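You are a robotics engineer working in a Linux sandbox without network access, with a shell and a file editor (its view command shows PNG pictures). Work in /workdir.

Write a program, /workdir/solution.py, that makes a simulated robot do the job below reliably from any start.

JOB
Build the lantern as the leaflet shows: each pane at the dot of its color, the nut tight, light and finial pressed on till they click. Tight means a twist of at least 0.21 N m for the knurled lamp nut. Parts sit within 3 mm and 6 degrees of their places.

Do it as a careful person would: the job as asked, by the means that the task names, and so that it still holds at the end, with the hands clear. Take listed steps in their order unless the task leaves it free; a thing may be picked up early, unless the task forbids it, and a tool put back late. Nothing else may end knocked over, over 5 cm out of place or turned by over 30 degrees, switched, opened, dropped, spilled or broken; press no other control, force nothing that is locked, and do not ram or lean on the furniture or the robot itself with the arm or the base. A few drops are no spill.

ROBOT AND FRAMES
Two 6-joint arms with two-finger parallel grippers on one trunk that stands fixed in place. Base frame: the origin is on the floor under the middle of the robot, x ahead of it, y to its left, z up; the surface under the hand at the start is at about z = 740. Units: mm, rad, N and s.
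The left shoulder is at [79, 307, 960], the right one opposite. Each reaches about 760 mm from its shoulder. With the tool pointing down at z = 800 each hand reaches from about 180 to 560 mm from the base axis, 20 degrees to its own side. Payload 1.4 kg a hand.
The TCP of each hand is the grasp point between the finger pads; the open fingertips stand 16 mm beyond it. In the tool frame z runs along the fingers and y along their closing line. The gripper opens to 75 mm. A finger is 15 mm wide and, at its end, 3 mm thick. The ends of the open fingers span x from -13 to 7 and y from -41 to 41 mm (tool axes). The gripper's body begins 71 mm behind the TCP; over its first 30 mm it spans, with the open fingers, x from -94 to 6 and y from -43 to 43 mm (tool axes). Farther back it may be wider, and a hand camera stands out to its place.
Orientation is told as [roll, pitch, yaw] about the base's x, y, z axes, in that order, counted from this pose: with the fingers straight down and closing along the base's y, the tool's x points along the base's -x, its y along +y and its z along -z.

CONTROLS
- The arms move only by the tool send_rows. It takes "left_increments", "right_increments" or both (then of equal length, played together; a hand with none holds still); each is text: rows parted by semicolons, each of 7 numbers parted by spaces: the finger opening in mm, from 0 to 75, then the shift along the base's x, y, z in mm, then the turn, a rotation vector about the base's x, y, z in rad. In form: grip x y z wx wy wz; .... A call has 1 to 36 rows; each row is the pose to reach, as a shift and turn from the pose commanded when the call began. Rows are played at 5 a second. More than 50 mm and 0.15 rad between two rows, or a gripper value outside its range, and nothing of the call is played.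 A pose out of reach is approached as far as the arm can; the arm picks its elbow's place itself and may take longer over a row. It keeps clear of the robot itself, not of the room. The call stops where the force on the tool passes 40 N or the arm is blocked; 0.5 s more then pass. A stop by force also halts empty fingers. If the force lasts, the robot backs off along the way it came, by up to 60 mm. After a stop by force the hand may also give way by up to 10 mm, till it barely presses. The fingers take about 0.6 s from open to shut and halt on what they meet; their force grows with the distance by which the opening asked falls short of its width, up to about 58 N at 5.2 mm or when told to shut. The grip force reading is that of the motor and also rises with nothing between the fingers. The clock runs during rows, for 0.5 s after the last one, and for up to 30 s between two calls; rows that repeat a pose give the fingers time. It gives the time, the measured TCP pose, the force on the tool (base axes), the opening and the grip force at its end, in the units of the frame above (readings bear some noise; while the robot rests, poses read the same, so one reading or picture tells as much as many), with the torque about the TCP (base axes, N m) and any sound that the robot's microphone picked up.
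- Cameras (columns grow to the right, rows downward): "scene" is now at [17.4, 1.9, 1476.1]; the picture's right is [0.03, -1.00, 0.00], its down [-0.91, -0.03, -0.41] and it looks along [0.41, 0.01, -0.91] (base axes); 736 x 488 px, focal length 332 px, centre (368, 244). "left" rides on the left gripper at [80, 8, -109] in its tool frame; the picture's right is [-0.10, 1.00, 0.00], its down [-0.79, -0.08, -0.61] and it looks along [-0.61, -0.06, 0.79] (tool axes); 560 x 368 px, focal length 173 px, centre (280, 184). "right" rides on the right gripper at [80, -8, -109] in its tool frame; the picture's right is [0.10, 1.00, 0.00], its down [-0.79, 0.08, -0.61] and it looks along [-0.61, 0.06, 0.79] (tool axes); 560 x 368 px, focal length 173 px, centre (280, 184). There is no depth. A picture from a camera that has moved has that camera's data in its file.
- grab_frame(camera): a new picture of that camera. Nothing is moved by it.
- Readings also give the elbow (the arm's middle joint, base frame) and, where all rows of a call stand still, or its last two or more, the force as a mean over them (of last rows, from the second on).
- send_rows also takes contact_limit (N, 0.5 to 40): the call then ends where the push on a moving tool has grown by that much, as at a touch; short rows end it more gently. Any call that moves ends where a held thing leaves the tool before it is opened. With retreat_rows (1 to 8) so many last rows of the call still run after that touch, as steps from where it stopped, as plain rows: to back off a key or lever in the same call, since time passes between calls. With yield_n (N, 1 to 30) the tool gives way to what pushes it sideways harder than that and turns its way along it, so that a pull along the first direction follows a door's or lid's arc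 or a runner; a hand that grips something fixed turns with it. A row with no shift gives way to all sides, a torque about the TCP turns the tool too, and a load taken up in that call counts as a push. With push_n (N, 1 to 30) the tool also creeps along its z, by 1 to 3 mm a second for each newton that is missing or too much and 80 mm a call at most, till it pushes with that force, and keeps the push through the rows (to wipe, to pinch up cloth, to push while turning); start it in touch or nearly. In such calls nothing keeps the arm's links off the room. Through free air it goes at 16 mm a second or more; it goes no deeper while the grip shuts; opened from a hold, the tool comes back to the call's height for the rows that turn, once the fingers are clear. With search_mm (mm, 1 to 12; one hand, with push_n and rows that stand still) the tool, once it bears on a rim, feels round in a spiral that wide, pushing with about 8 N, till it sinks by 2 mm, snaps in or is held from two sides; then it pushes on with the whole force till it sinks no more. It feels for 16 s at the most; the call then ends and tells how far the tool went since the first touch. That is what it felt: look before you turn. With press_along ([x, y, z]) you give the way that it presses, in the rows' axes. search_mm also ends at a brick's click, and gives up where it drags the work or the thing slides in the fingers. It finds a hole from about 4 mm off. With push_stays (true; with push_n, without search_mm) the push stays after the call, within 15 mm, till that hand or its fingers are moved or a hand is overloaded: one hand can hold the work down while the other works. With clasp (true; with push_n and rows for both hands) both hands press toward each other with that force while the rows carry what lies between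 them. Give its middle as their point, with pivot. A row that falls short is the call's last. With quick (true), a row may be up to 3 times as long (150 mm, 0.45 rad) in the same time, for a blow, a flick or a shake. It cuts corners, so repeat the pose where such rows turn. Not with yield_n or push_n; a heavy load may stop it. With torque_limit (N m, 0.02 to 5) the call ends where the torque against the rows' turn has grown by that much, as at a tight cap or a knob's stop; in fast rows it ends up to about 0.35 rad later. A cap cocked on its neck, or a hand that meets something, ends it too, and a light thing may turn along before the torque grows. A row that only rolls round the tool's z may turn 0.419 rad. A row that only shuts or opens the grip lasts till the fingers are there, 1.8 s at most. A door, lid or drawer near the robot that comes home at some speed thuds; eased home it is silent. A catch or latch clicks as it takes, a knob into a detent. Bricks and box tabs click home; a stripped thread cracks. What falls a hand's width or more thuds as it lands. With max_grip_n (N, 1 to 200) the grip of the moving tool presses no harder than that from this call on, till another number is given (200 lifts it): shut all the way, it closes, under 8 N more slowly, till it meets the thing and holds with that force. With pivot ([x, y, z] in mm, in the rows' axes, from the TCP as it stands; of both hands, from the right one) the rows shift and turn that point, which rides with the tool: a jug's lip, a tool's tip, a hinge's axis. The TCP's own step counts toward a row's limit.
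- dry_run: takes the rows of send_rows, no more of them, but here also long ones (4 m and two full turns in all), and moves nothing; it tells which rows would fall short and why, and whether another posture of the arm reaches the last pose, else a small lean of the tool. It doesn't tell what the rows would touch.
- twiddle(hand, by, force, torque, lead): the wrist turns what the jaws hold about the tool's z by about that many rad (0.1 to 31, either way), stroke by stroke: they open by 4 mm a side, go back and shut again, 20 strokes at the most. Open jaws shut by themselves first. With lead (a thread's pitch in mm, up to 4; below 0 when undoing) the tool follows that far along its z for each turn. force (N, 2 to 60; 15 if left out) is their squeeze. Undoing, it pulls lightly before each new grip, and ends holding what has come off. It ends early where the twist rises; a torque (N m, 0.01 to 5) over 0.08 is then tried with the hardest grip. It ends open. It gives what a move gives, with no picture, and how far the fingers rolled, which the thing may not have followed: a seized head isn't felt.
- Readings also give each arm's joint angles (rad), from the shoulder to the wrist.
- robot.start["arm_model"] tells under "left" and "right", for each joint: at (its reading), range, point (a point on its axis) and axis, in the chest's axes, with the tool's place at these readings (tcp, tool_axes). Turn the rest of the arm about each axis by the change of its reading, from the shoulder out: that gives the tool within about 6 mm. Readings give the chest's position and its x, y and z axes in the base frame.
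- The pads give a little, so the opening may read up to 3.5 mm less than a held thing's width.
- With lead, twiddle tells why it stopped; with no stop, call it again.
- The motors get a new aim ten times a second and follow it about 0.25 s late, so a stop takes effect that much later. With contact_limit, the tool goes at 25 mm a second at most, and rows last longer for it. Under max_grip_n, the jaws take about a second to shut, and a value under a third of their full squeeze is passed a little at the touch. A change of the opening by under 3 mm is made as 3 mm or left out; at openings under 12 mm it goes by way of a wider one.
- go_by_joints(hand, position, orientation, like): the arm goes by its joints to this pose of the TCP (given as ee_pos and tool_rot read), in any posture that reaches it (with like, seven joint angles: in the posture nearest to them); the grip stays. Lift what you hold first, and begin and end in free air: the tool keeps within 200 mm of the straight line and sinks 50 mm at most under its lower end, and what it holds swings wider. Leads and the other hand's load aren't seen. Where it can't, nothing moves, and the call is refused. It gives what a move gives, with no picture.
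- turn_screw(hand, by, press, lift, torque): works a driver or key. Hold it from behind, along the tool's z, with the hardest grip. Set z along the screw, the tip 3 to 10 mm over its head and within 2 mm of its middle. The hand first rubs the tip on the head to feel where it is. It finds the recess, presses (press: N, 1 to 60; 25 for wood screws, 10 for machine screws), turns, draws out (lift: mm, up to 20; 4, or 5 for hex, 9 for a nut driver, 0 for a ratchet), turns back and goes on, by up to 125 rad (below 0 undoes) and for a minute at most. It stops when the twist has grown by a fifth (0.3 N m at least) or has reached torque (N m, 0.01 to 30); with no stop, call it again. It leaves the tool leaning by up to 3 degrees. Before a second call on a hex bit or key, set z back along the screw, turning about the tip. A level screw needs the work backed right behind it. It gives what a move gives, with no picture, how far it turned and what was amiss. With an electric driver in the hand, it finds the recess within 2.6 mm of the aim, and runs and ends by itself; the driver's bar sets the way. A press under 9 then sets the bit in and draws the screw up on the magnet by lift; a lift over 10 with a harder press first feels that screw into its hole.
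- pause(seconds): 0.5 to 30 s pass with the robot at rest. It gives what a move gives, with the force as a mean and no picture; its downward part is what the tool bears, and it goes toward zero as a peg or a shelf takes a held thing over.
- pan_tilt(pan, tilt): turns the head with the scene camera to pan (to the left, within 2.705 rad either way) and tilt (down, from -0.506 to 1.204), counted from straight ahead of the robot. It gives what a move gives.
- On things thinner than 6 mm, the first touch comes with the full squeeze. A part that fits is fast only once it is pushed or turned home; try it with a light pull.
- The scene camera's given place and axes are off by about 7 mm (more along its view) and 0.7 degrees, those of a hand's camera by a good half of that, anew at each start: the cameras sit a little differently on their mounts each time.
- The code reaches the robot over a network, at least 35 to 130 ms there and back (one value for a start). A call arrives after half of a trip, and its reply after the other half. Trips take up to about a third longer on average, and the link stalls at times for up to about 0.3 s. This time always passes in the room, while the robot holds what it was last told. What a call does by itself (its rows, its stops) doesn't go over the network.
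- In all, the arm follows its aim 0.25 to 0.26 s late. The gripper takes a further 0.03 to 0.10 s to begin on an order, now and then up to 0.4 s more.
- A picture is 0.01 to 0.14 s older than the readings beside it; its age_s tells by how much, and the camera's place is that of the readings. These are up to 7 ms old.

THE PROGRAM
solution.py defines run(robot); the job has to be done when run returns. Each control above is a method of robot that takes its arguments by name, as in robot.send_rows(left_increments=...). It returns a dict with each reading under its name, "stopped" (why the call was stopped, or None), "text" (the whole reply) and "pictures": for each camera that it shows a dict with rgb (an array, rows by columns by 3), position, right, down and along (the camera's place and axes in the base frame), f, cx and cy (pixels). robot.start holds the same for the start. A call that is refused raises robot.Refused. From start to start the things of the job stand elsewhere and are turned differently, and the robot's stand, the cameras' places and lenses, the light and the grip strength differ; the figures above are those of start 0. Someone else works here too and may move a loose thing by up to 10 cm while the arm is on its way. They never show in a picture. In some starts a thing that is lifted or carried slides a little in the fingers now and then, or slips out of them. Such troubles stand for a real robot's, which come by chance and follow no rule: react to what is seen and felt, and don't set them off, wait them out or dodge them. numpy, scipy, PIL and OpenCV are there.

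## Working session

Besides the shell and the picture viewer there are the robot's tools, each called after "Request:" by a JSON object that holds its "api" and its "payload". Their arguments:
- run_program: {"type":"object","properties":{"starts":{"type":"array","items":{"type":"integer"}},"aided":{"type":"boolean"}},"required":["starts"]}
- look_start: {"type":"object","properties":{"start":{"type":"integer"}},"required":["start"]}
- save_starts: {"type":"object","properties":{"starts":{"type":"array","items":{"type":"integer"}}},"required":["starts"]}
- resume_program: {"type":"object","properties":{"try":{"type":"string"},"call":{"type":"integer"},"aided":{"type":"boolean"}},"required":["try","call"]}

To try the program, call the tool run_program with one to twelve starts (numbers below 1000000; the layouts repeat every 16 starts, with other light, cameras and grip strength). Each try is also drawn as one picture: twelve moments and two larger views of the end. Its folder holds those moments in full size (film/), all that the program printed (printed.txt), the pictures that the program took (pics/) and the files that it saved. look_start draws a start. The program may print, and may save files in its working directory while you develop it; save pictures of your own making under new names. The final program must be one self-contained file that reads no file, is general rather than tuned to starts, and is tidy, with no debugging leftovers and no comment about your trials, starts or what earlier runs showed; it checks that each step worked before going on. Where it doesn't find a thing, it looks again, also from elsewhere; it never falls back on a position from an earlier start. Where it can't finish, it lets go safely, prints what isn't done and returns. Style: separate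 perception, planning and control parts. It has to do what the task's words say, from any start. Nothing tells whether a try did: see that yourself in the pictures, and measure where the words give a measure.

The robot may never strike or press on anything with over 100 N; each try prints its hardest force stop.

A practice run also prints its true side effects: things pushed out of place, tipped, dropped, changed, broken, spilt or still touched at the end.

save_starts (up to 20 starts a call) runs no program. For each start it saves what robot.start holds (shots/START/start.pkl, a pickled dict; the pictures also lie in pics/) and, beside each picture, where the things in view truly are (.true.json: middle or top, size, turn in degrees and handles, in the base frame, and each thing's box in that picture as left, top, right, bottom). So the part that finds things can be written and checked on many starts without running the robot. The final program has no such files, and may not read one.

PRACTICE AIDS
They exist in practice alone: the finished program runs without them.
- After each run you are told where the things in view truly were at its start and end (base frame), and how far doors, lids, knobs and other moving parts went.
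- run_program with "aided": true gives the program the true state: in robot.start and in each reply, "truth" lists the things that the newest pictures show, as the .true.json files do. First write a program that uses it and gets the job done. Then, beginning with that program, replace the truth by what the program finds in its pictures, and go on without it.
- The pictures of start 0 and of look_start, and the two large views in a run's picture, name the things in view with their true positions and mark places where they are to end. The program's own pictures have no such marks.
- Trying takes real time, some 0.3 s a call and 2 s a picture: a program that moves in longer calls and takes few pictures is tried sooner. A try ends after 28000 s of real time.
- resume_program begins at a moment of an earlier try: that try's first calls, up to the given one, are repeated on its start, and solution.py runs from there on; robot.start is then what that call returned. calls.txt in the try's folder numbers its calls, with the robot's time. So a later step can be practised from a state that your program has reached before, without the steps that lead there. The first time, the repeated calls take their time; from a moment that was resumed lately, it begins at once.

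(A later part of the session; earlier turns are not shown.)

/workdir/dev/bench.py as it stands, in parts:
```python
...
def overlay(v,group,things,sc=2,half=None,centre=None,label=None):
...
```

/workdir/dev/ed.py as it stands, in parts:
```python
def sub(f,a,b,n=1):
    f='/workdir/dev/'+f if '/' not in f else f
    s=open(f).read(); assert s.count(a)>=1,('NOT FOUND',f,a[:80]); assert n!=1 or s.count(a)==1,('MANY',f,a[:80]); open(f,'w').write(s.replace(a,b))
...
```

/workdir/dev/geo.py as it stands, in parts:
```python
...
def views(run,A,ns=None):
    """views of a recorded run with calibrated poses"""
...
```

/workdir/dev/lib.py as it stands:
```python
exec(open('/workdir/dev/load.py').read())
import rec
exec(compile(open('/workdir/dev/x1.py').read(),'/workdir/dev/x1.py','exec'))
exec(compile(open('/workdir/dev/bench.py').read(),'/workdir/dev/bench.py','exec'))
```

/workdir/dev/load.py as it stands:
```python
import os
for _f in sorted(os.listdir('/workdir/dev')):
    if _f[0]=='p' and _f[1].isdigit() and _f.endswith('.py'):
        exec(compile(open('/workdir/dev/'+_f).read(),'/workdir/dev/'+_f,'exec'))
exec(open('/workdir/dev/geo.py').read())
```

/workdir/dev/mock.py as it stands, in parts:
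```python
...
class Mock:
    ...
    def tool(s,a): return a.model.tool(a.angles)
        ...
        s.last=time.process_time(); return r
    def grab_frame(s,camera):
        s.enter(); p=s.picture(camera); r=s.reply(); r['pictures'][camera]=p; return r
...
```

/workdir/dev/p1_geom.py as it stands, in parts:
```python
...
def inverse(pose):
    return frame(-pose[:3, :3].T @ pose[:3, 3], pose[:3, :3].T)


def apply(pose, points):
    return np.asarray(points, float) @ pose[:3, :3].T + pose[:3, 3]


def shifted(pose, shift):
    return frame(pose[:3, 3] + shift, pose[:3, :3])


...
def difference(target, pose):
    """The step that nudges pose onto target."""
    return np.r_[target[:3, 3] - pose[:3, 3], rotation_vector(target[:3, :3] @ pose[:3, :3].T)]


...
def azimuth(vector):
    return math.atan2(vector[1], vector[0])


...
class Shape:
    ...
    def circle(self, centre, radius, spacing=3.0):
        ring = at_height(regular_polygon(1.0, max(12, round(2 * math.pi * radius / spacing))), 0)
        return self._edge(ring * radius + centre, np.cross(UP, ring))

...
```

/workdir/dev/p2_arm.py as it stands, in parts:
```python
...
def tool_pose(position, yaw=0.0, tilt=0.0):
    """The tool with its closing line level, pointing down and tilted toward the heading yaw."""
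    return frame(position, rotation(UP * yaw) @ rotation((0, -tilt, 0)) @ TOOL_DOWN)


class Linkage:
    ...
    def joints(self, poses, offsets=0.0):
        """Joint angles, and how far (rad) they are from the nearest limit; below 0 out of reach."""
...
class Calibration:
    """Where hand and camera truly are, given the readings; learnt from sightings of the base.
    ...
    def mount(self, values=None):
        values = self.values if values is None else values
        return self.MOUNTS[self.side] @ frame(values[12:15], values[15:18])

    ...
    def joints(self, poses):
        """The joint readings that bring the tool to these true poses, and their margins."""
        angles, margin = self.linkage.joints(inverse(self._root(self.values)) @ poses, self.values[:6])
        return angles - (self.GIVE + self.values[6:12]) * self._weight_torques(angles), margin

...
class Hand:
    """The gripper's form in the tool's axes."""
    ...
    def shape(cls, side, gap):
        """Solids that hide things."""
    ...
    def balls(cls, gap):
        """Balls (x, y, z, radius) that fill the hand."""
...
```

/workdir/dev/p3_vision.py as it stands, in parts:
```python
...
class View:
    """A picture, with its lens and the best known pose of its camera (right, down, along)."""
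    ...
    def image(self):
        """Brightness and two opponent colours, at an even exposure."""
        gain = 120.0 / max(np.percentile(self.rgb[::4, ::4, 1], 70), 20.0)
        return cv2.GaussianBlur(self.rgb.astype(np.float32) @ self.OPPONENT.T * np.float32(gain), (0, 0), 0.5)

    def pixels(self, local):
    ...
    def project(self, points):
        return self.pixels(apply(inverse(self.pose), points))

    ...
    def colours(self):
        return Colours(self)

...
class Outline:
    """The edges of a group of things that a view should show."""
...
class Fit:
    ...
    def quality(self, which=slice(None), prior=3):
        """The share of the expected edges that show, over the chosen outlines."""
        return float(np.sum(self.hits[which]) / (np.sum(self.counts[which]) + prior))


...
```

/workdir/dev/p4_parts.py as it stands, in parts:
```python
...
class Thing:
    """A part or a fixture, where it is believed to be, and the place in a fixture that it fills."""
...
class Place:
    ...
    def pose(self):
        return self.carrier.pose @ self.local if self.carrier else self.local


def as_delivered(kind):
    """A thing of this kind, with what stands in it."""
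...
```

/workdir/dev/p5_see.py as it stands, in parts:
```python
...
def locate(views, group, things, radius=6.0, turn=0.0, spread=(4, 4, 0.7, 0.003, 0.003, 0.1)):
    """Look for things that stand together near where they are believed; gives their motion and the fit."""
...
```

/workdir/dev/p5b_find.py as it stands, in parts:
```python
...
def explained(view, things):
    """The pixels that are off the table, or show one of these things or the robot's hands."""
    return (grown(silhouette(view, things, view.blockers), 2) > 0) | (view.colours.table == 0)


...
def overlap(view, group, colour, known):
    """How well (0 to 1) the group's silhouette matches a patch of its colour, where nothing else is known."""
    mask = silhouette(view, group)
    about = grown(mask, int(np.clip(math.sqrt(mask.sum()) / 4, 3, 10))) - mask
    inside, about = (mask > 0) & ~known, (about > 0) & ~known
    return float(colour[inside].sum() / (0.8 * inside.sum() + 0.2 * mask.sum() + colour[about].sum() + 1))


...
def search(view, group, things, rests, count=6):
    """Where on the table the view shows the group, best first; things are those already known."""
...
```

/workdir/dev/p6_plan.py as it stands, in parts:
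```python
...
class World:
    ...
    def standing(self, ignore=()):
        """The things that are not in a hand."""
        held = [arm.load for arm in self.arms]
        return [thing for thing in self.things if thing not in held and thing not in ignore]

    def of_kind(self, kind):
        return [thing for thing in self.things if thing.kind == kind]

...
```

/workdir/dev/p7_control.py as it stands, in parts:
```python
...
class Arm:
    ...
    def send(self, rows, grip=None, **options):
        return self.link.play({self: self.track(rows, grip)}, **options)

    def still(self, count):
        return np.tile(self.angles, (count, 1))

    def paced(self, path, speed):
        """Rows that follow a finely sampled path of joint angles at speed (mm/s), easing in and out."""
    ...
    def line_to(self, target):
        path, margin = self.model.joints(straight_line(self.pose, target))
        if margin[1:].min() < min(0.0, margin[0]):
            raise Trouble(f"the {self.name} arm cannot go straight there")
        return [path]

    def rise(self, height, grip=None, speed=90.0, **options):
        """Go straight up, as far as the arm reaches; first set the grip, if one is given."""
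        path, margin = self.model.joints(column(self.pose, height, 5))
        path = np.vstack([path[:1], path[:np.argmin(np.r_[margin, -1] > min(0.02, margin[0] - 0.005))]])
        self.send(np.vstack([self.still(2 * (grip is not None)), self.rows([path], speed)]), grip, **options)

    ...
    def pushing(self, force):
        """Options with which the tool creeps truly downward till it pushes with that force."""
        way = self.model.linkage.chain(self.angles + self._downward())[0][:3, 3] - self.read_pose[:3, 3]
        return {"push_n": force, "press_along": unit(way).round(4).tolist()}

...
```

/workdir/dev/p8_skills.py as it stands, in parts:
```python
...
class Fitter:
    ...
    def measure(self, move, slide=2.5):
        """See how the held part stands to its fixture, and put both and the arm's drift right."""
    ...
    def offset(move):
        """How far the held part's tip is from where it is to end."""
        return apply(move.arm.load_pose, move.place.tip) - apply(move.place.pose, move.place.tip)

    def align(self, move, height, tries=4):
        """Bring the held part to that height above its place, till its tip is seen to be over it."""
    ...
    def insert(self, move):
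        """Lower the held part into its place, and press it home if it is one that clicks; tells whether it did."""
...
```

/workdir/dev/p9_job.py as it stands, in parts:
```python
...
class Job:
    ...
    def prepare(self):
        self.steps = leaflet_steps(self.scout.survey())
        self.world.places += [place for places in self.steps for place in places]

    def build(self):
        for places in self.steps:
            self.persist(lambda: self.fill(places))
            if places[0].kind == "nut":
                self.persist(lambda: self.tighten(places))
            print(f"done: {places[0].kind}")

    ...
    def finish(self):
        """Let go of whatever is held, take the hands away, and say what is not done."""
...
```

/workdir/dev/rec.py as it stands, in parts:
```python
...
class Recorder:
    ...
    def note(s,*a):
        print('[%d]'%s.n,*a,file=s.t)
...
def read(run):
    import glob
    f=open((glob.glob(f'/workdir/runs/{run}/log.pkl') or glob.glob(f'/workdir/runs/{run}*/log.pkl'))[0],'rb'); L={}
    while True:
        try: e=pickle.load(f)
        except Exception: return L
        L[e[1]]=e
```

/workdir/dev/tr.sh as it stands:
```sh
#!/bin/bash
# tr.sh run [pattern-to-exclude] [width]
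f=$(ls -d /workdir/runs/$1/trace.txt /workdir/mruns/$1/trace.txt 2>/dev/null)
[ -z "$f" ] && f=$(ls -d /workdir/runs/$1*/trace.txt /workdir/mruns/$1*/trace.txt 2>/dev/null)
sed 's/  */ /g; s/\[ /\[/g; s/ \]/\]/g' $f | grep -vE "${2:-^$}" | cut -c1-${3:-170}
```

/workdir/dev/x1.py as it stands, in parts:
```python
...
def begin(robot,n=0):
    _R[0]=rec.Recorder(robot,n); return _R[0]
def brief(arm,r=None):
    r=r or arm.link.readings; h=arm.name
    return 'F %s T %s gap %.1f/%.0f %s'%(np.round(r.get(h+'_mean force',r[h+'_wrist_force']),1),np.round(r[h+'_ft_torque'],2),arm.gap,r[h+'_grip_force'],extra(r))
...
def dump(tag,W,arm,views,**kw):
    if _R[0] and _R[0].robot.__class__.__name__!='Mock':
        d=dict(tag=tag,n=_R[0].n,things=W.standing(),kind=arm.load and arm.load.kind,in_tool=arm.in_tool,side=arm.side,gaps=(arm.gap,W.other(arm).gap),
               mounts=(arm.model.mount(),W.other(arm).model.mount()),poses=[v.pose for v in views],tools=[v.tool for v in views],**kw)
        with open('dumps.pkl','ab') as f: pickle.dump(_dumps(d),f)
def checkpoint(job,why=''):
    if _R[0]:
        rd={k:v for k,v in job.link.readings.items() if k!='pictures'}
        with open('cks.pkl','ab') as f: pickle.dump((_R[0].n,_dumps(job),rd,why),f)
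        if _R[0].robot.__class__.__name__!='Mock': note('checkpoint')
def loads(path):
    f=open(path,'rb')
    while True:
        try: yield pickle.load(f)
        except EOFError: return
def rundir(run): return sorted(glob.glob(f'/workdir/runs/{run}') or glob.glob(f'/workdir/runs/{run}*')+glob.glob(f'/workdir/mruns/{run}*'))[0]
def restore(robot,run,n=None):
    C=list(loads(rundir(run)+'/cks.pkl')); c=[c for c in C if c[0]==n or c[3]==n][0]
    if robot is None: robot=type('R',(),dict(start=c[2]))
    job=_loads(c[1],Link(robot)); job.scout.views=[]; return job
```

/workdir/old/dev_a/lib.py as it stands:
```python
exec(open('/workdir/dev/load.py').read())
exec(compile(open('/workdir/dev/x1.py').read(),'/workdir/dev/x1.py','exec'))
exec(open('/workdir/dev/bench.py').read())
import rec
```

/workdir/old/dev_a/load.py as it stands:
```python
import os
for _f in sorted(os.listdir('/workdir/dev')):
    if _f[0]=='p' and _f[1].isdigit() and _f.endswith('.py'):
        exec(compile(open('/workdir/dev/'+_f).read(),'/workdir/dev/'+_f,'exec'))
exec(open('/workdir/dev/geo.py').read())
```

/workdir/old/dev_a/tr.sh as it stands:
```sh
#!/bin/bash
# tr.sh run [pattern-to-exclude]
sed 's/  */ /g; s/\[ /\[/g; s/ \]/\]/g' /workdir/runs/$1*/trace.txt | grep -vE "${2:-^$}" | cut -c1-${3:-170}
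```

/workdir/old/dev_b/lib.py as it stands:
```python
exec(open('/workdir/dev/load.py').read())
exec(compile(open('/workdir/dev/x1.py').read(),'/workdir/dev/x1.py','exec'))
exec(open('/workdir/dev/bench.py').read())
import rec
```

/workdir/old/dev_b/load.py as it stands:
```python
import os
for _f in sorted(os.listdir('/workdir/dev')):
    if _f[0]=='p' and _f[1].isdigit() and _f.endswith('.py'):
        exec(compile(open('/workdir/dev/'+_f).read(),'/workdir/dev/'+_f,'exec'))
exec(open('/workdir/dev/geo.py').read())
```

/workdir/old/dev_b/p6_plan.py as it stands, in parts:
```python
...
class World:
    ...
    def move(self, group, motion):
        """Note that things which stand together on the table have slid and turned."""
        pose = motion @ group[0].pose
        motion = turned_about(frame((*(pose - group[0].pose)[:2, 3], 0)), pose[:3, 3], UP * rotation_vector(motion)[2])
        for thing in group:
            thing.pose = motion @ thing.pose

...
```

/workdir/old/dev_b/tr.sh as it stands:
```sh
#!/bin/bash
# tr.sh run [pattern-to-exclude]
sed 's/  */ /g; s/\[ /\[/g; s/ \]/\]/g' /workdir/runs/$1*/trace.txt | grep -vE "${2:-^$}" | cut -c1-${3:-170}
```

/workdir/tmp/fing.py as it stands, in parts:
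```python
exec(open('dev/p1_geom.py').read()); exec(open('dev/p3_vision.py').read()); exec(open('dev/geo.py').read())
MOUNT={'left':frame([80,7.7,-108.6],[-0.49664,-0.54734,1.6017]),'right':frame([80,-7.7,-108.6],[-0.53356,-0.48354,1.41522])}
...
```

```bash
cd /workdir; dev/tr.sh 028_start9 "settle|cal |checkpoint|mount|^ | go " 130 | awk '/^\[337/{p=1} p{print}' | awk 'NR<12 || NR%5==0 || /38[0-9]\]/'; for s in 12 13; do dev/tr.sh 028_start$s "settle|cal |checkpoint| fit |mount|^ | go " 130 | awk '/MOVE finial/{p=1} p{print}'; done
```

```text
[337] stopped: stopped in row 3 (right hand): it sank and bears again, or is held from two sides; the commanded pose is now the me
[337] felt [4.9 4.43 6.61] F [-0.8 -0.1 5.4] T [-0.07 0.02 0.01] gap 16.4/57 the right tool went since the first touch: [2.4, 2.3,
[337] sank [4.9 4.43 6.61] F [-0.8 -0.1 5.4] T [-0.07 0.02 0.01] gap 16.4/57 the right tool went since the first touch: [2.4, 2.3,
[337] press 11.61 F [-0.8 -0.1 5.4] T [-0.07 0.02 0.01] gap 16.4/57 the right tool went since the first touch: [2.4, 2.3, -5.2] | 
[338] press 11.42 F [-0.7 0.5 3.4] T [-0.09 0.07 0.01] gap 16.4/57 
[339] press 11.01 F [-7.2 -4.6 6.9] T [-0.1 0.11 0.] gap 16.4/57 
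[340] press 10.82 F [-3.3 -0.9 6.4] T [-0.04 0.1 -0.01] gap 16.4/57 
[341] press 10.52 F [-5.7 -1.9 8.5] T [-0.06 0.07 -0.06] gap 16.4/57 
[342] press 10.81 F [-5.9 -2.6 6.6] T [0.03 -0.08 -0.04] gap 16.4/57 
[343] press 11.0 F [-5.6 -3.5 9.4] T [-0.04 0.1 -0.02] gap 16.4/57 
[344] press 11.0 F [-6.3 -3.2 7.1] T [0.09 -0.09 -0.02] gap 16.4/57 
[348] press 11.88 F [-6.2 -3. 6.4] T [0.09 -0.09 -0.06] gap 16.4/57 
[353] press 11.96 F [-6.8 -3.2 12.8] T [0.01 -0.05 0.01] gap 16.4/57 
[358] press 9.68 F [-6.8 -3.7 9.2] T [0.12 -0.28 0.03] gap 16.4/58 
[363] press 9.58 F [-8. -2.8 15.2] T [0. -0.1 -0.03] gap 16.4/57 
[368] press 9.08 F [-7.9 -4.5 13.] T [0.17 -0.26 0.02] gap 16.4/58 
[373] press 3.92 F [-9.2 -3.5 17.9] T [-0.01 -0.11 0.02] gap 16.4/57 
[378] press 3.23 F [-9.5 -4. 20.1] T [-0.01 -0.11 0.02] gap 16.4/57 
[380] press 2.93 F [-9.7 -4.9 20.4] T [0.04 -0.1 -0.02] gap 16.4/57 
[381] press 2.83 F [-9.6 -5. 21.3] T [0.05 -0.1 0.] gap 16.4/57 
[385] TROUBLE the base is not where it was
[385] Traceback (most recent call last):
[269] MOVE finial right 0.15 tilt 55.0 from [218.28 -349.85 748.] to [413.6 -82.78 921.] clock 470.4
[271] aim finial 0.73 [86] [-1.36 0.93 -1.77 0. 0. -0.01]
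[273] aim finial 0.7 [86] [0.43 -0.26 -1.11 -0. -0. 0.]
[275] shut [-4.71 1.66 2.34] F [1.9 -2.1 5.] T [0.03 0.1 0.05] gap 16.2/58 
[279] measure 0.67 0.7 slid [0.08 -0.63 -0.] dG [2.45 0.31 -5.64 0. -0.01 -0.] drift [-0.14 0.14 0.28]
[283] measure 0.64 0.72 slid [0.05 -0.09 -0.] dG [-0.31 0.09 0.33 -0. -0. 0.] drift [-0.09 -0.03 0.22]
[283] align [0.76 -0.04 0.27] [0.24 -0.26 -0.04]
[287] measure 0.68 0.71 slid [0.13 -0.08 -0.] dG [-0.14 0.1 0.29 -0. -0. 0.] drift [-0.22 -0.03 0.42]
[287] align [-0.05 0.13 0.41] [0.34 -0.18 -0.]
[289] sank [-0.21 -0.13 10.04] F [-2.5 -0.7 5.5] T [-0.08 0.16 -0.02] gap 16.2/58 
[291] measure 0.67 0.75 slid [0.21 0.19 -0.] dG [-0.09 0.03 0.06 -0. -0. 0.] drift [-0.28 -0.14 0.56]
[291] blocked [-0.36 -0.34 10.24] 10.5
[292] stopped: stopped in row 3 (right hand): it sank and bears again, or is held from two sides; the commanded pose is now the me
[292] felt [0.63 2.02 3.56] F [-2.1 -0.1 6.4] T [-0.08 0.01 -0.01] gap 16.5/58 the right tool went since the first touch: [0.6, 0.
[292] sank [0.63 2.02 3.56] F [-2.1 -0.1 6.4] T [-0.08 0.01 -0.01] gap 16.5/58 the right tool went since the first touch: [0.6, 0.
[292] press 8.56 F [-2.1 -0.1 6.4] T [-0.08 0.01 -0.01] gap 16.5/58 the right tool went since the first touch: [0.6, 0.8, -7.5] | 
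[293] press 8.57 F [-2.8 -0.4 2.9] T [-0.02 -0.01 -0.06] gap 16.5/57 
[294] press 7.74 F [-7. -3.3 9.8] T [-0.1 0.21 -0.06] gap 16.5/58 
[295] press 8.25 F [-3.4 -1.6 4.] T [0. -0.01 -0.02] gap 16.5/58 
[296] press 8.19 F [-6.8 -4.4 11.7] T [-0.12 0.13 0.07] gap 16.2/58 
[297] press 7.2 F [-4.2 -2.8 4.7] T [0.02 -0.06 0.08] gap 16.2/58 
[298] press 7.18 F [-7. -4.4 12.1] T [-0.07 0.18 0.05] gap 16.2/58 
[299] press 6.95 F [-6.9 -3.7 4.8] T [0.05 -0.2 -0.04] gap 16.5/58 
[300] press 7.86 F [-7.8 -4.9 13.6] T [-0.1 0.16 0.06] gap 16.2/58 
[301] press 6.87 F [-6.2 -3.7 6.] T [0.04 -0.19 0.] gap 16.5/58 
[302] press 7.6 F [-7.7 -4.6 14.4] T [-0.09 0.12 0.04] gap 16.2/58 
[303] press 6.42 F [-6.8 -4.1 8.] T [0.01 -0.17 -0.02] gap 16.2/58 
[304] press 7.76 F [-8.3 -4.2 15.5] T [-0.09 0.07 -0.03] gap 16.2/58 
[305] press 6.36 F [-7.3 -4. 9.6] T [-0.01 -0.17 -0.01] gap 16.2/58 
[306] press 7.02 F [-9. -4.4 15.9] T [-0.08 0.07 0.01] gap 16.2/58 
[307] press 6.6 F [-9.1 -4.2 10.8] T [0.06 -0.15 -0.01] gap 16.2/58 
[308] press 5.98 F [-8.7 -4.8 16.3] T [-0.11 0.11 0.06] gap 16.5/58 
[309] press 6.9 F [-7.5 -4.3 12.5] T [0.08 -0.17 0.04] gap 16.5/58 
[310] press 3.75 F [-8.5 -4.8 16.6] T [-0.01 0.1 0.] gap 16.5/58 
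[311] press 3.95 F [-9.8 -5.2 14.3] T [0.04 -0.11 0.01] gap 16.5/58 
[312] press 2.7 F [-10. -4.4 17.2] T [-0.03 0.08 -0.04] gap 16.5/58 
[313] press 2.32 F [-9.8 -6.3 14.8] T [0.09 -0.12 0.06] gap 16.5/58 
[314] press 2.5 F [-9.4 -6. 18.4] T [0. 0.06 0.05] gap 16.5/59 
[315] press 2.44 F [-9.4 -5.6 14.7] T [0.08 -0.13 0.03] gap 16.5/58 
[316] press 2.24 F [-9.2 -6.1 19.] T [0.01 0.04 0.07] gap 16.5/58 
[317] press 2.24 F [-8.8 -5.5 15.7] T [0.1 -0.1 0.05] gap 16.5/58 
[318] press 2.27 F [-9.4 -6.1 19.6] T [-0.01 0.01 -0.01] gap 16.5/58 
[319] press 2.07 F [-8.2 -4.8 18.4] T [0.07 -0.05 0.05] gap 16.5/58 
[320] press 2.12 F [-9.6 -6.1 20.6] T [0.02 0.02 0.01] gap 16.5/58 
[321] press 2.02 F [-11.1 -6.3 19.] T [0.05 -0.12 -0.04] gap 16.5/58 
[322] press 1.95 F [-10.2 -6.2 21.7] T [0.04 -0.01 0.01] gap 16.5/58 
[323] press 1.95 F [-8.9 -4.6 20.9] T [0. 0. 0.04] gap 16.5/58 
[324] press 1.61 F [-10.9 -6. 22.4] T [-0.01 0.04 0.04] gap 16.5/58 
[325] press 1.52 F [-11.7 -5.8 21.4] T [0.05 -0.12 -0.01] gap 16.5/58 
[326] press 1.66 F [-11.1 -6.5 23.3] T [-0.04 0.03 0.01] gap 16.2/58 
[327] press 1.65 F [-10.9 -6.8 22.8] T [0.05 -0.15 0.] gap 16.5/58 
[328] press 2.0 F [-11. -6. 23.6] T [0.05 -0.08 0.01] gap 16.5/58 
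[329] press 0.23 F [-11. -6.4 24.1] T [0.01 -0.04 0.] gap 16.5/58 
[330] press -0.4 F [-10.8 -6.6 24.4] T [-0.01 -0.05 0.] gap 16.5/58 
[333] seat finial False 2 0.56 [-0.3 -0.72 1.86 0. -0. 0.]
[129] MOVE finial right 0.33 tilt 60.0 from [271.59 -234.95 748.] to [367.07 104.56 921.] clock 225.8
[131] aim finial 0.46 [90] [-2.02 2.14 -0.7 -0. -0. -0.02]
[133] aim finial 0.52 [101] [-0.02 0.44 -1.48 -0. -0. 0.01]
[135] shut [-1.42 -2.03 1.37] F [-2. 0.5 4.9] T [0.03 0.08 -0.04] gap 16.1/53 
[139] measure 0.69 0.62 slid [0.02 -0.6 0.01] dG [1.49 -0.54 0.58 0.01 -0.01 -0.01] drift [-0.18 -0.86 1.85]
[146] measure 0.73 0.62 slid [-0.08 -0.27 0.] dG [0.11 -0.06 -0.35 0. -0.01 -0.] drift [0.02 -0.78 1.18]
[146] align [0.56 -0.2 -0.3] [0.13 -0.37 -0.14]
[149] measure 0.72 0.62 slid [0.1 0.43 0.] dG [-0.3 -0.02 0.59 0. -0.01 -0.] drift [-0.04 -1.13 1.42]
[149] align [0.24 -0.35 0.46] [0.19 -0.26 -0.01]
[150] sank [0.23 -0.92 9.48] F [-0.5 0.4 2.6] T [-0.07 0.08 0.01] gap 16.3/53 
[152] measure 0.67 0.64 slid [0.13 0.2 -0.] dG [-0.26 0.02 0.29 0. -0. -0.] drift [-0.05 -1.1 1.18]
[152] blocked [0.26 -0.76 9.32] 10.5
[153] felt [-1.72 3.95 0.96] F [-1. -1.3 6.9] T [0.05 -0.04 0.] gap 16.3/53 the right tool went since the first touch: [-1.5, -0.3
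[153] sank [-1.72 3.95 0.96] F [-1. -1.3 6.9] T [0.05 -0.04 0.] gap 16.3/53 the right tool went since the first touch: [-1.5, -0.3
[153] press 5.96 F [-1. -1.3 6.9] T [0.05 -0.04 0.] gap 16.3/53 the right tool went since the first touch: [-1.5, -0.3, -1.4]
[154] press 6.09 F [5.2 6.2 2.1] T [0.14 -0.11 -0.01] gap 16.3/53 
[155] press 4.96 F [1.1 1. 8.3] T [-0.01 0.01 -0.04] gap 16.3/53 
[156] press 4.66 F [3.2 1.7 4.6] T [0.08 -0.03 0.04] gap 16.3/52 
[157] press 4.24 F [1.2 -2. 9.6] T [-0.02 0.02 0.05] gap 16.3/53 
[158] press 4.07 F [0.9 -1.1 7.3] T [0.06 -0.04 0.04] gap 16.3/53 
[159] press 3.44 F [-0.7 -3.3 12.] T [-0.05 0.03 0.01] gap 16.3/53 
[160] press 2.97 F [-0.4 -2.2 10.4] T [-0.01 -0.07 -0.03] gap 16.3/53 
[161] heard: snap
[161] press 1.46 F [-1.2 -4.2 12.4] T [0.03 0.02 -0.02] gap 16.3/53 heard: snap
[164] seat finial True 2 0.6 [-0.27 0.2 1.24 -0.01 -0. -0.]
```

```bash
cd /workdir; python - <<'E'
import sys; sys.path.insert(0,'dev')
from lib import *
def crop(run,i,pt,h=60,sc=3):
    L=rec.read(run); p=list(L[i][3]['pictures'].values())[0]; v=View(p)
    c=np.clip(v.project(np.array(pt,float)),h,v.size-h).astype(int)
    im=cv2.resize(v.rgb[c[1]-h:c[1]+h,c[0]-h:c[0]+h,::-1].astype(np.uint8),None,fx=sc,fy=sc,interpolation=cv2.INTER_CUBIC)
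    cv2.putText(im,f'{run} {i}',(3,14),0,0.5,(0,255,255),1); return im
L=rec.read('028_start10'); print([(i,list(L[i][3]['pictures'])[0]) for i in range(1,8) if L[i][0]=='grab_frame'])
a=[crop('028_start10',3,(188,-348,745)),crop('028_start10',63,(188,-348,745)),crop('028_start9',283,(297,-436,745)),crop('028_start9',285,(297,-436,745)),crop('028_start9',289,(297,-436,745))]
cv2.imwrite('tmp/m.png',np.hstack(a))
E
```

```text
[(3, 'scene'), (5, 'left'), (7, 'left')]
```

View /workdir/tmp/m.png

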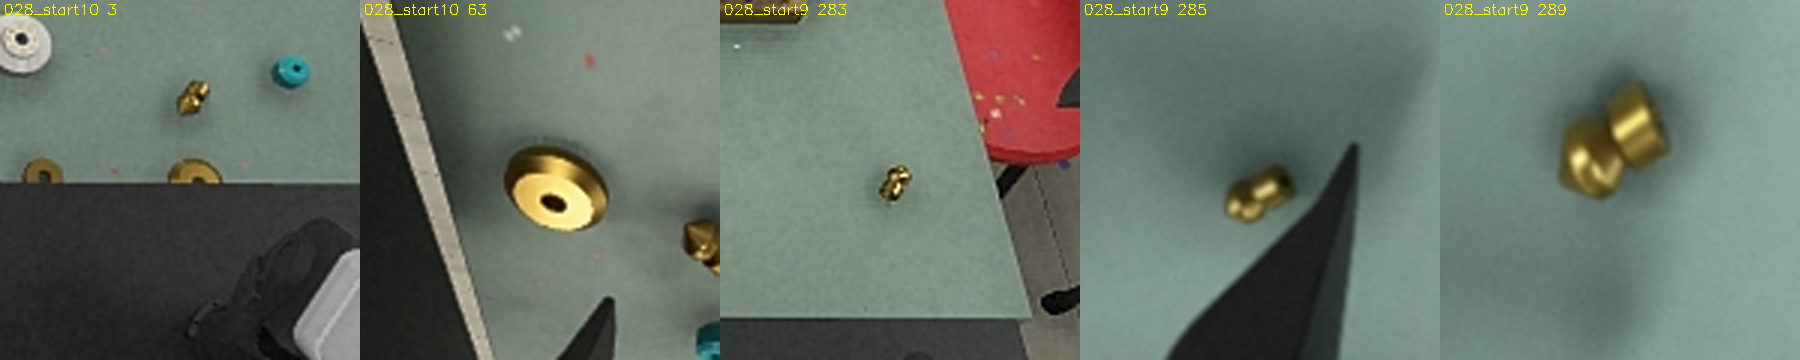

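```bash
cd /workdir; dev/tr.sh 028_start10 "settle|cal |checkpoint| fit |mount|^ | go " 170 | head -14; python - <<'E'
import sys; sys.path.insert(0,'dev')
from lib import *
import pickle
Ly=pickle.load(open('tmp/layouts.pkl','rb'))
print(type(Ly), len(Ly)); l=Ly[10]
print(type(l))
for t in (l.items() if isinstance(l,dict) else l):
    print(t[0] if isinstance(t,tuple) else t.kind, np.round(t[1][:3,3] if isinstance(t,tuple) else t.pose[:3,3]))
E
```

```text
[3] search base [0.75, 0.34, 0.21, 0.17] [363.19 -95.23 764.]
[3] search roof [0.73, 0.44, 0.21, 0.19] [299.51 259.06 740.]
[3] search post rack [0.58, 0.4, 0.39, 0.24] [472.26 124.94 740.]
[3] search pane rack [0.52, 0.52, 0.31, 0.25] [501.43 -320.96 740.]
[3] search light [0.63, 0.22, 0.03, 0.03] [293.06 -230.31 740.]
[3] search tube [0.36] [199.55 -143.75 740.]
[3] search cap [0.2, 0.2, 0.17, 0.15] [475.57 531.46 740.]
[3] search nut [0.21, 0.16, 0.16, 0.13] [257.85 490.38 740.]
[3] search bead [0.51] [270.83 -440.84 740.]
[3] search finial [0.49, 0.33, 0.21, 0.19] [259.06 -368.36 748.]
[41] search cap [0.2, 0.2, 0.17, 0.15] [475.57 531.46 740.]
[43] search cap [0.12, 0.07, 0.06] [268.74 506.56 740.]
[45] search cap [0.02] [561.77 -216.22 740.]
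[47] search cap [0.18, 0.13, 0.08, 0.05] [507.52 535.54 740.]
<class 'dict'> 16
<class 'dict'>
base [362. -94. 764.]
roof [302. 262. 740.]
post rack [474. 126. 740.]
pane rack [ 504. -323.  740.]
light [ 297. -234.  740.]
tube [ 200. -137.  740.]
bead [ 275. -449.  740.]
cap [ 188. -348.  740.]
finial [ 263. -375.  748.]
leaflet [ 626. -158.  740.]
nut [ 195. -240.  740.]
```

```bash
cd /workdir; cat > tmp/s1.py <<'E'
import sys; sys.path.insert(0,'dev')
from lib import *
Ly=pickle.load(open('tmp/layouts.pkl','rb'))
L=rec.read('028_start10'); v=View(list(L[63][3]['pictures'].values())[0]); r=L[62][3]
v.blockers=[(Hand.shape(-1,75),inverse(Calibration.MOUNTS[-1]),1.5)]
things=[Thing('stand',np.eye(4))]
g=as_delivered('cap')
f=search(v,g,things,LOOKS['cap'][1]); print([(round(x.score,2),x.pose[:3,3].round()) for x in f])
c=v.colours
ims=[v.rgb[:,:,::-1].astype(np.uint8).copy(), cv2.cvtColor((c.maps['warm']*255).astype(np.uint8),cv2.COLOR_GRAY2BGR), cv2.cvtColor((explained(v,things)*120+c.bare*100).astype(np.uint8),cv2.COLOR_GRAY2BGR)]
for x in f[:1]:
    for p in v.project(Outline(v,[Thing('cap',x.pose)],things).points): cv2.circle(ims[0],tuple(int(round(q)) for q in p),0,(255,255,0),-1)
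cv2.imwrite('tmp/m.png',np.hstack(ims))
E
python tmp/s1.py
```

```text
[(0.72, array([ 194., -352.,  740.])), (0.18, array([ 541., -425.,  740.])), (0.11, array([ 193., -236.,  740.])), (0.1, array([ 528., -367.,  740.])), (0.07, array([ 576., -449.,  740.])), (0.06, array([ 607., -466.,  740.]))]
```

```bash
cd /workdir; cat >> dev/bench.py <<'E'
class Done(BaseException): pass
class Replay:
    """feeds recorded replies; stops after call `until` or when the calls differ in kind"""
    class Refused(Exception): pass
    def __init__(s,run,until=10**6,n=0):
        s.L=rec.read(run); s.start=s.L[n][3]; s.n=n; s.until=until
    def __getattr__(s,name):
        def call(**kw):
            s.n+=1
            if s.n>s.until or s.n not in s.L or s.L[s.n][0]!=name: raise Done(s.n,name)
            return s.L[s.n][3]
        return call
def replay(run,until,work=lambda job:(job.prepare(),job.build())):
    job=Job(Replay(run,until))
    try: work(job)
    except Done as e: print('replay ended',e)
    return job
E
cat dev/lib.py; cat > tmp/s2.py <<'E'
import sys; sys.path.insert(0,'dev')
from lib import *
job=replay('028_start10',63)
v=job.scout.views[-1]; things=job.world.standing()
print([(t.kind,t.pose[:3,3].round()) for t in things if t.kind not in('post','pane')])
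g=as_delivered('cap')
f=search(v,g,things,LOOKS['cap'][1]); print([(round(x.score,2),x.pose[:3,3].round()) for x in f])
c=v.colours
ims=[v.rgb[:,:,::-1].astype(np.uint8).copy(), cv2.cvtColor((c.maps['warm']*255).astype(np.uint8),cv2.COLOR_GRAY2BGR), cv2.cvtColor((explained(v,things)*120+c.bare*100).astype(np.uint8),cv2.COLOR_GRAY2BGR)]
for x in f[:1]:
    for p in v.project(Outline(v,[Thing('cap',x.pose)],things).points): cv2.circle(ims[0],tuple(int(round(q)) for q in p),0,(255,255,0),-1)
cv2.imwrite('tmp/m.png',np.hstack(ims))
E
python tmp/s2.py
```

```text
exec(open('/workdir/dev/load.py').read())
import rec
exec(compile(open('/workdir/dev/x1.py').read(),'/workdir/dev/x1.py','exec'))
exec(compile(open('/workdir/dev/bench.py').read(),'/workdir/dev/bench.py','exec'))
replay ended (64, 'send_rows')
[('stand', array([ 9., -3.,  1.])), ('base', array([362., -95., 764.])), ('leaflet', array([ 618., -158.,  740.])), ('roof', array([300., 259., 740.])), ('post rack', array([472., 125., 740.])), ('pane rack', array([ 501., -321.,  740.])), ('light', array([ 293., -230.,  740.])), ('tube', array([ 200., -144.,  740.])), ('bead', array([ 271., -441.,  740.])), ('finial', array([ 259., -368.,  748.]))]
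[(0.12, array([ 179., -345.,  740.])), (0.1, array([ 175., -366.,  740.]))]
```

View /workdir/tmp/m.png

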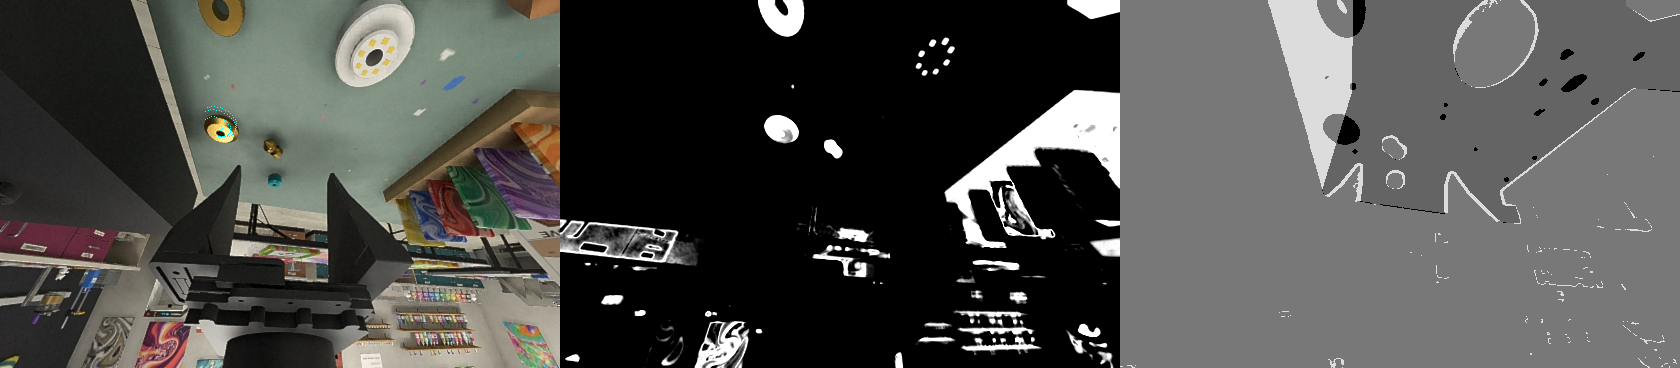

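```bash
cd /workdir; cat > tmp/s3.py <<'E'
import sys; sys.path.insert(0,'dev')
from lib import *
job=restore(None,'028_start9','trouble'); 
C=[c for c in loads(rundir('028_start9')+'/cks.pkl') if c[0]==295][0]; job=restore(None,'028_start9',295)
L=rec.read('028_start9'); ims=[]
fin=job.world.of_kind('finial')[0]; things=job.world.standing([fin])
for i in (285,289,321,323):
    name,p=list(L[i][3]['pictures'].items())[0]; arm=[a for a in job.world.arms if a.name==name][0]
    v=View(p); q=arm.model.linkage.joints(v.told@inverse(arm.told_mount))[0]; v.pose=arm.model.tool(q)@arm.model.mount(); v.blockers=[(Hand.shape(arm.side,round(L[i-1][3][name+'_finger_gap'])),inverse(arm.model.mount()),1.5)]
    F=search(v,[fin],things,LOOKS['finial'][1])
    for f in F[:2]:
        t=Thing('finial',f.pose); m,fit=locate([v],[t],things,3,0.1,(4,4,3,.01,.01,.1)); t.pose=m@t.pose
        print(i,round(f.score,2),f.pose[:3,3].round(),round(azimuth(f.pose[:3,2])/DEG),round(fit.quality(prior=8),2),round(overlap(v,[t],v.colours.maps['warm'],explained(v,things)),2))
        ims.append(overlay(v,[t],[],6,30,label=i))
cv2.imwrite('tmp/m.png',np.vstack([np.hstack(ims[0::2]),np.hstack(ims[1::2])]))
E
python tmp/s3.py
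```

```text
285 0.29 [ 310. -444.  748.] 153 0.41 0.74
285 0.29 [ 289. -430.  748.] -36 0.41 0.73
289 0.28 [ 290. -430.  748.] -36 0.32 0.85
289 0.13 [366. 535. 740.] 0 0.34 0.31
321 0.35 [ 285. -431.  748.] -36 0.45 0.81
321 0.17 [ 293. -438.  740.] 0 0.3 0.61
323 0.38 [ 285. -431.  748.] -36 0.44 0.85
323 0.19 [ 702. -295.  740.] 0 0.35 0.6
```

View /workdir/tmp/m.png

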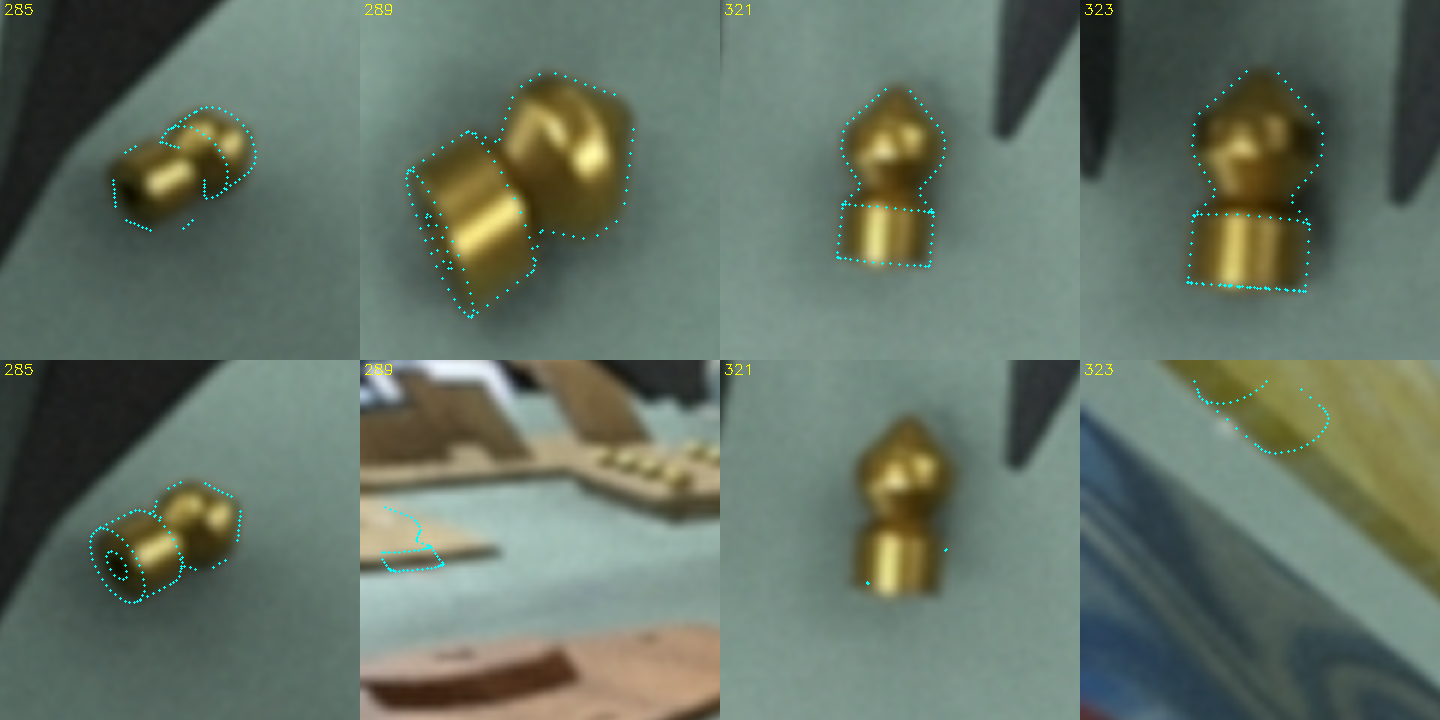

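```bash
cd /workdir; cat > tmp/s4.py <<'E'
import sys; sys.path.insert(0,'dev')
from lib import *
def blur(rgb):
    g=cv2.GaussianBlur(rgb.astype(np.float32)@View.OPPONENT[0],(0,0),0.5)
    f=lambda a: np.hypot(cv2.Sobel(a,cv2.CV_32F,1,0),cv2.Sobel(a,cv2.CV_32F,0,1))
    a=f(g); b=f(cv2.GaussianBlur(g,(0,0),1.5)); m=b>np.percentile(b,98)
    R=a[m].mean()/b[m].mean()
    n=np.median(a)/8*120/np.percentile(rgb[::4,::4,1],70)
    return 1.5/math.sqrt(max(R*R-1,0.1)),n
for s in (0,1,2,4,5,8,9,10,11,12,13,14):
    L=rec.read(f'028_start{s}'); D=collections.defaultdict(list)
    for i,e in L.items():
        if e[0]=='grab_frame':
            for k,p in e[3]['pictures'].items():
                if len(D[k])<25: D[k].append(blur(np.asarray(p['rgb'])))
    print(s,{k:(np.round(np.mean(v,0),2).tolist(),round(float(np.std(v,0)[0]),2)) for k,v in sorted(D.items())})
E
python tmp/s4.py
```

```text
0 {'left': ([1.09, 1.28], 0.02), 'right': ([1.15, 1.56], 0.02), 'scene': ([0.94, 0.8], 0.0)}
1 {'left': ([1.21, 1.55], 0.02), 'right': ([1.09, 1.69], 0.05), 'scene': ([1.07, 0.91], 0.0)}
2 {'left': ([1.03, 1.38], 0.05), 'right': ([1.09, 1.25], 0.03), 'scene': ([1.09, 0.81], 0.0)}
4 {'left': ([1.22, 1.24], 0.04), 'right': ([1.41, 1.35], 0.03), 'scene': ([1.09, 0.96], 0.0)}
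5 {'left': ([1.01, 1.65], 0.01), 'right': ([1.03, 1.27], 0.04), 'scene': ([1.07, 0.67], 0.0)}
8 {'left': ([1.15, 1.21], 0.03), 'right': ([1.06, 1.33], 0.02), 'scene': ([1.05, 0.88], 0.0)}
9 {'left': ([1.33, 1.63], 0.03), 'right': ([1.36, 1.32], 0.03), 'scene': ([0.91, 1.31], 0.0)}
10 {'left': ([1.31, 1.14], 0.02), 'right': ([1.08, 1.32], 0.03), 'scene': ([1.03, 1.29], 0.0)}
11 {'left': ([1.24, 1.82], 0.05), 'right': ([1.08, 1.81], 0.03), 'scene': ([1.07, 0.84], 0.0)}
12 {'left': ([1.08, 1.61], 0.02), 'right': ([1.02, 1.19], 0.02), 'scene': ([0.96, 0.71], 0.0)}
13 {'left': ([1.01, 1.26], 0.02), 'right': ([1.15, 1.04], 0.04), 'scene': ([0.9, 0.82], 0.0)}
14 {'left': ([0.96, 1.6], 0.04), 'right': ([1.32, 1.26], 0.03), 'scene': ([1.0, 1.17], 0.0)}
```

```bash
cd /workdir; cp -r dev old/dev_c; PYTHONPATH=dev python - <<'E'
from ed import *
sub('p3_vision.py','''        """Brightness and two opponent colours, at an even exposure."""
        gain = 120.0 / max(np.percentile(self.rgb[::4, ::4, 1], 70), 20.0)
        return cv2.GaussianBlur(self.rgb.astype(np.float32) @ self.OPPONENT.T * np.float32(gain), (0, 0), 0.5)
''','''        """Brightness and two opponent colours, scaled so that edges are as steep in dim or soft pictures as in others."""
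        image = cv2.GaussianBlur(self.rgb.astype(np.float32) @ self.OPPONENT.T, (0, 0), 0.5)
        fine, coarse = (np.hypot(*np.gradient(layer)) for layer in (image[..., 0], cv2.GaussianBlur(image[..., 0], (0, 0), 1.5)))
        steep = coarse >= np.percentile(coarse, 98)
        softness = 1.5 / math.sqrt(max((fine[steep].sum() / (coarse[steep].sum() + 1)) ** 2 - 1, 0.6))
        return image * np.float32(120.0 * softness / max(np.percentile(self.rgb[::4, ::4, 1], 70), 20.0))
''')
E
cat dev/ed.py; python tmp/s3.py; python - <<'E'
import sys; sys.path.insert(0,'/workdir/dev')
from lib import *
for s in (2,4,9,13):
    L=rec.read(f'028_start{s}')
    for i in (3,5,25):
        v=View(list(L[i][3]['pictures'].values())[0]); print(s,i,round(float(v.image[...,0].mean()/(v.rgb@View.OPPONENT[0]).mean()*np.percentile(v.rgb[::4,::4,1],70)/120),2),end=' | ')
E
```

```text
def sub(f,a,b,n=1):
    f='/workdir/dev/'+f if '/' not in f else f
    s=open(f).read(); assert s.count(a)>=1,('NOT FOUND',f,a[:80]); assert n!=1 or s.count(a)==1,('MANY',f,a[:80]); open(f,'w').write(s.replace(a,b))
def between(f,a,b,new):
    f='/workdir/dev/'+f; s=open(f).read(); i=s.index(a); j=s.index(b,i) if b else len(s); open(f,'w').write(s[:i]+new+s[j:])
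285 0.35 [ 309. -444.  748.] 153 0.47 0.75
285 0.35 [ 289. -430.  748.] -36 0.48 0.73
289 0.34 [ 290. -430.  748.] -36 0.39 0.86
289 0.13 [ 310. -441.  748.] -166 0.34 0.39
321 0.42 [ 285. -431.  748.] -36 0.52 0.81
321 0.2 [ 293. -438.  740.] 0 0.34 0.61
323 0.48 [ 285. -431.  748.] -36 0.56 0.86
323 0.23 [ 702. -295.  740.] 0 0.36 0.58
2 3 1.03 | 2 5 0.94 | 2 25 1.1 | 4 3 1.03 | 4 5 1.19 | 4 25 1.36 | 9 3 0.84 | 9 5 1.27 | 9 25 1.38 | 13 3 0.83 | 13 5 0.98 | 13 25 1.03 | 
```

```bash
cd /workdir; PYTHONPATH=dev python - <<'E'
from ed import *
sub('p3_vision.py','softness = 1.5 / math.sqrt(max((fine[steep].sum() / (coarse[steep].sum() + 1)) ** 2 - 1, 0.6))','softness = 1.5 / math.sqrt(np.clip((fine[steep].sum() / (coarse[steep].sum() + 1)) ** 2 - 1, 0.6, 2.25))')
E
cat > solution.py <<'E'
import os, sys
os.environ['OMP_NUM_THREADS'] = os.environ['OPENBLAS_NUM_THREADS'] = '1'
sys.path.insert(0, '/workdir/dev')
from lib import *
def body(robot, job, seed):
    rng = np.random.default_rng(seed); out = []
    while len(out) < 40:
        arm = job.world.arms[rng.integers(2)]
        y, z = arm.side * rng.uniform(-250, 450), rng.choice([rng.uniform(755, 860), rng.uniform(860, 1150)], p=[.7, .3])
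        yaw, tilt = rng.uniform(-3.1, 3.1), rng.uniform(0, 1.2)
        P = np.array([tool_pose((x, y, z), yaw, tilt) for x in 320 - 6 * np.arange(34)])
        m = arm.model.linkage.joints(P)[1]
        k = np.argmin(np.r_[m, -1] > 0.05)
        if k < 16: continue
        P = P[:k]; gap = rng.choice([30, 60, 75])
        B = Hand.balls(gap); W = apply(P[-1], B[:, :3])
        if (W[:, 0] - B[:, 3]).min() > 165: continue
        rows = [np.r_[gap, difference(p, arm.read_pose)] for p in P]
        try: r = robot.dry_run(**{arm.name + '_increments': ';'.join(' '.join('%.4f' % v for v in row) for row in rows)}); t = r['text']
        except robot.Refused as e: t = 'REFUSED %s' % e
        out.append((arm.side, gap, P, t))
    pickle.dump(out, open('body.pkl', 'wb'))
def lower(arm, depth, v):
    t0 = arm.link.readings['clock']; bottom = arm.pose[2, 3] - depth; top = arm.pose
    if v in 'ABE':
        f, o = {'A': (3, dict(yield_n=1)), 'B': (6, dict(yield_n=2)), 'E': (8, {})}[v]
        while (left := arm.pose[2, 3] - bottom) > 2:
            before, count = arm.pose[2, 3], int(np.clip(left / 3.4, 1, 16))
            arm.send(arm.still(count), **arm.pushing(f), **o)
            note('    ', v, count, difference(arm.pose, top), brief(arm))
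            if before - arm.pose[2, 3] < 1.0: break
    else:
        rows = arm.paced(arm.line_to(shifted(arm.pose, -UP * depth))[0], 25)[:36]
        try: arm.send(rows, **(dict(yield_n=2, contact_limit=8) if v == 'C' else dict(contact_limit=10)))
        except Trouble as e: note('    ', e)
        note('    ', v, len(rows), difference(arm.pose, top), brief(arm))
    note('LOWER', v, 'want', depth, 'went', difference(arm.pose, top), 'time', arm.link.readings['clock'] - t0)
class F2(Fitter):
    def insert(self, move):
        arm, place, kind = move.arm, move.place, move.thing.kind
        self.measure(move, 6.0)
        order = list(np.roll(list('ABCDE'), self.k))
        if kind == 'tube': order = order[:2]
        if kind == 'finial': order = ['B']
        for i, v in enumerate(order):
            if i: arm.rise(place.entry + 8 - self.offset(move)[2], speed=50)
            self.align(move, place.entry + 3.5, 3)
            lower(arm, self.offset(move)[2] - dict(light=28, tube=0, bead=1, finial=2)[kind], v)
            self.measure(move); note('AT', kind, v, self.offset(move))
        if kind in ('light', 'finial'):
            clicks, top, p = self.link.clicks, arm.pose, self.k % 3
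            for f in (6, 10, 14, 18, 22, 26, 30):
                for rep in range(2 if kind == 'light' and f < 14 else 1):
                    arm.send(arm.still(6), **arm.pushing(f), **[dict(yield_n=1), dict(yield_n=3), {}][p])
                    note('PUSH', kind, p, f, self.offset(move), difference(arm.pose, top)[3:] / DEG, brief(arm))
                if self.link.clicks > clicks: break
            self.measure(move); note('AT', kind, self.offset(move))
            return True
        return False
def run(robot):
    seed = int(robot.start['left_ee_pos'][0] * 10 + robot.start['right_ee_pos'][2] * 10)
    job = Job(robot); body(robot, job, seed)
    robot = begin(robot); job = Job(robot); job.PATIENCE = 2
    job.fitter = F2(job.link, job.world, job.mover); job.fitter.k = seed % 15
    try:
        job.prepare()
        job.steps = [job.steps[k] for k in (0, 1, 7, 8)]
        job.build()
    except Exception:
        note(traceback.format_exc())
    job.finish()
E
sed -n 1,60p dev/mock.py | grep -n "def " 
```

```text
5:def _hull(c): return np.unique(ConvexHull(c).equations.round(5),axis=0),c
6:def _disc(c,r,z,n=16,phase=0): return _hull(np.vstack([at_height(regular_polygon(r,n,phase,c),z+d) for d in(-.08,.08)]))
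8:def _solids(shape,kind):
20:def render(cam,f,w,h,items,rng,S=1.5):
49:    def __init__(s,lay,seed=0,events=None,out=None):
```

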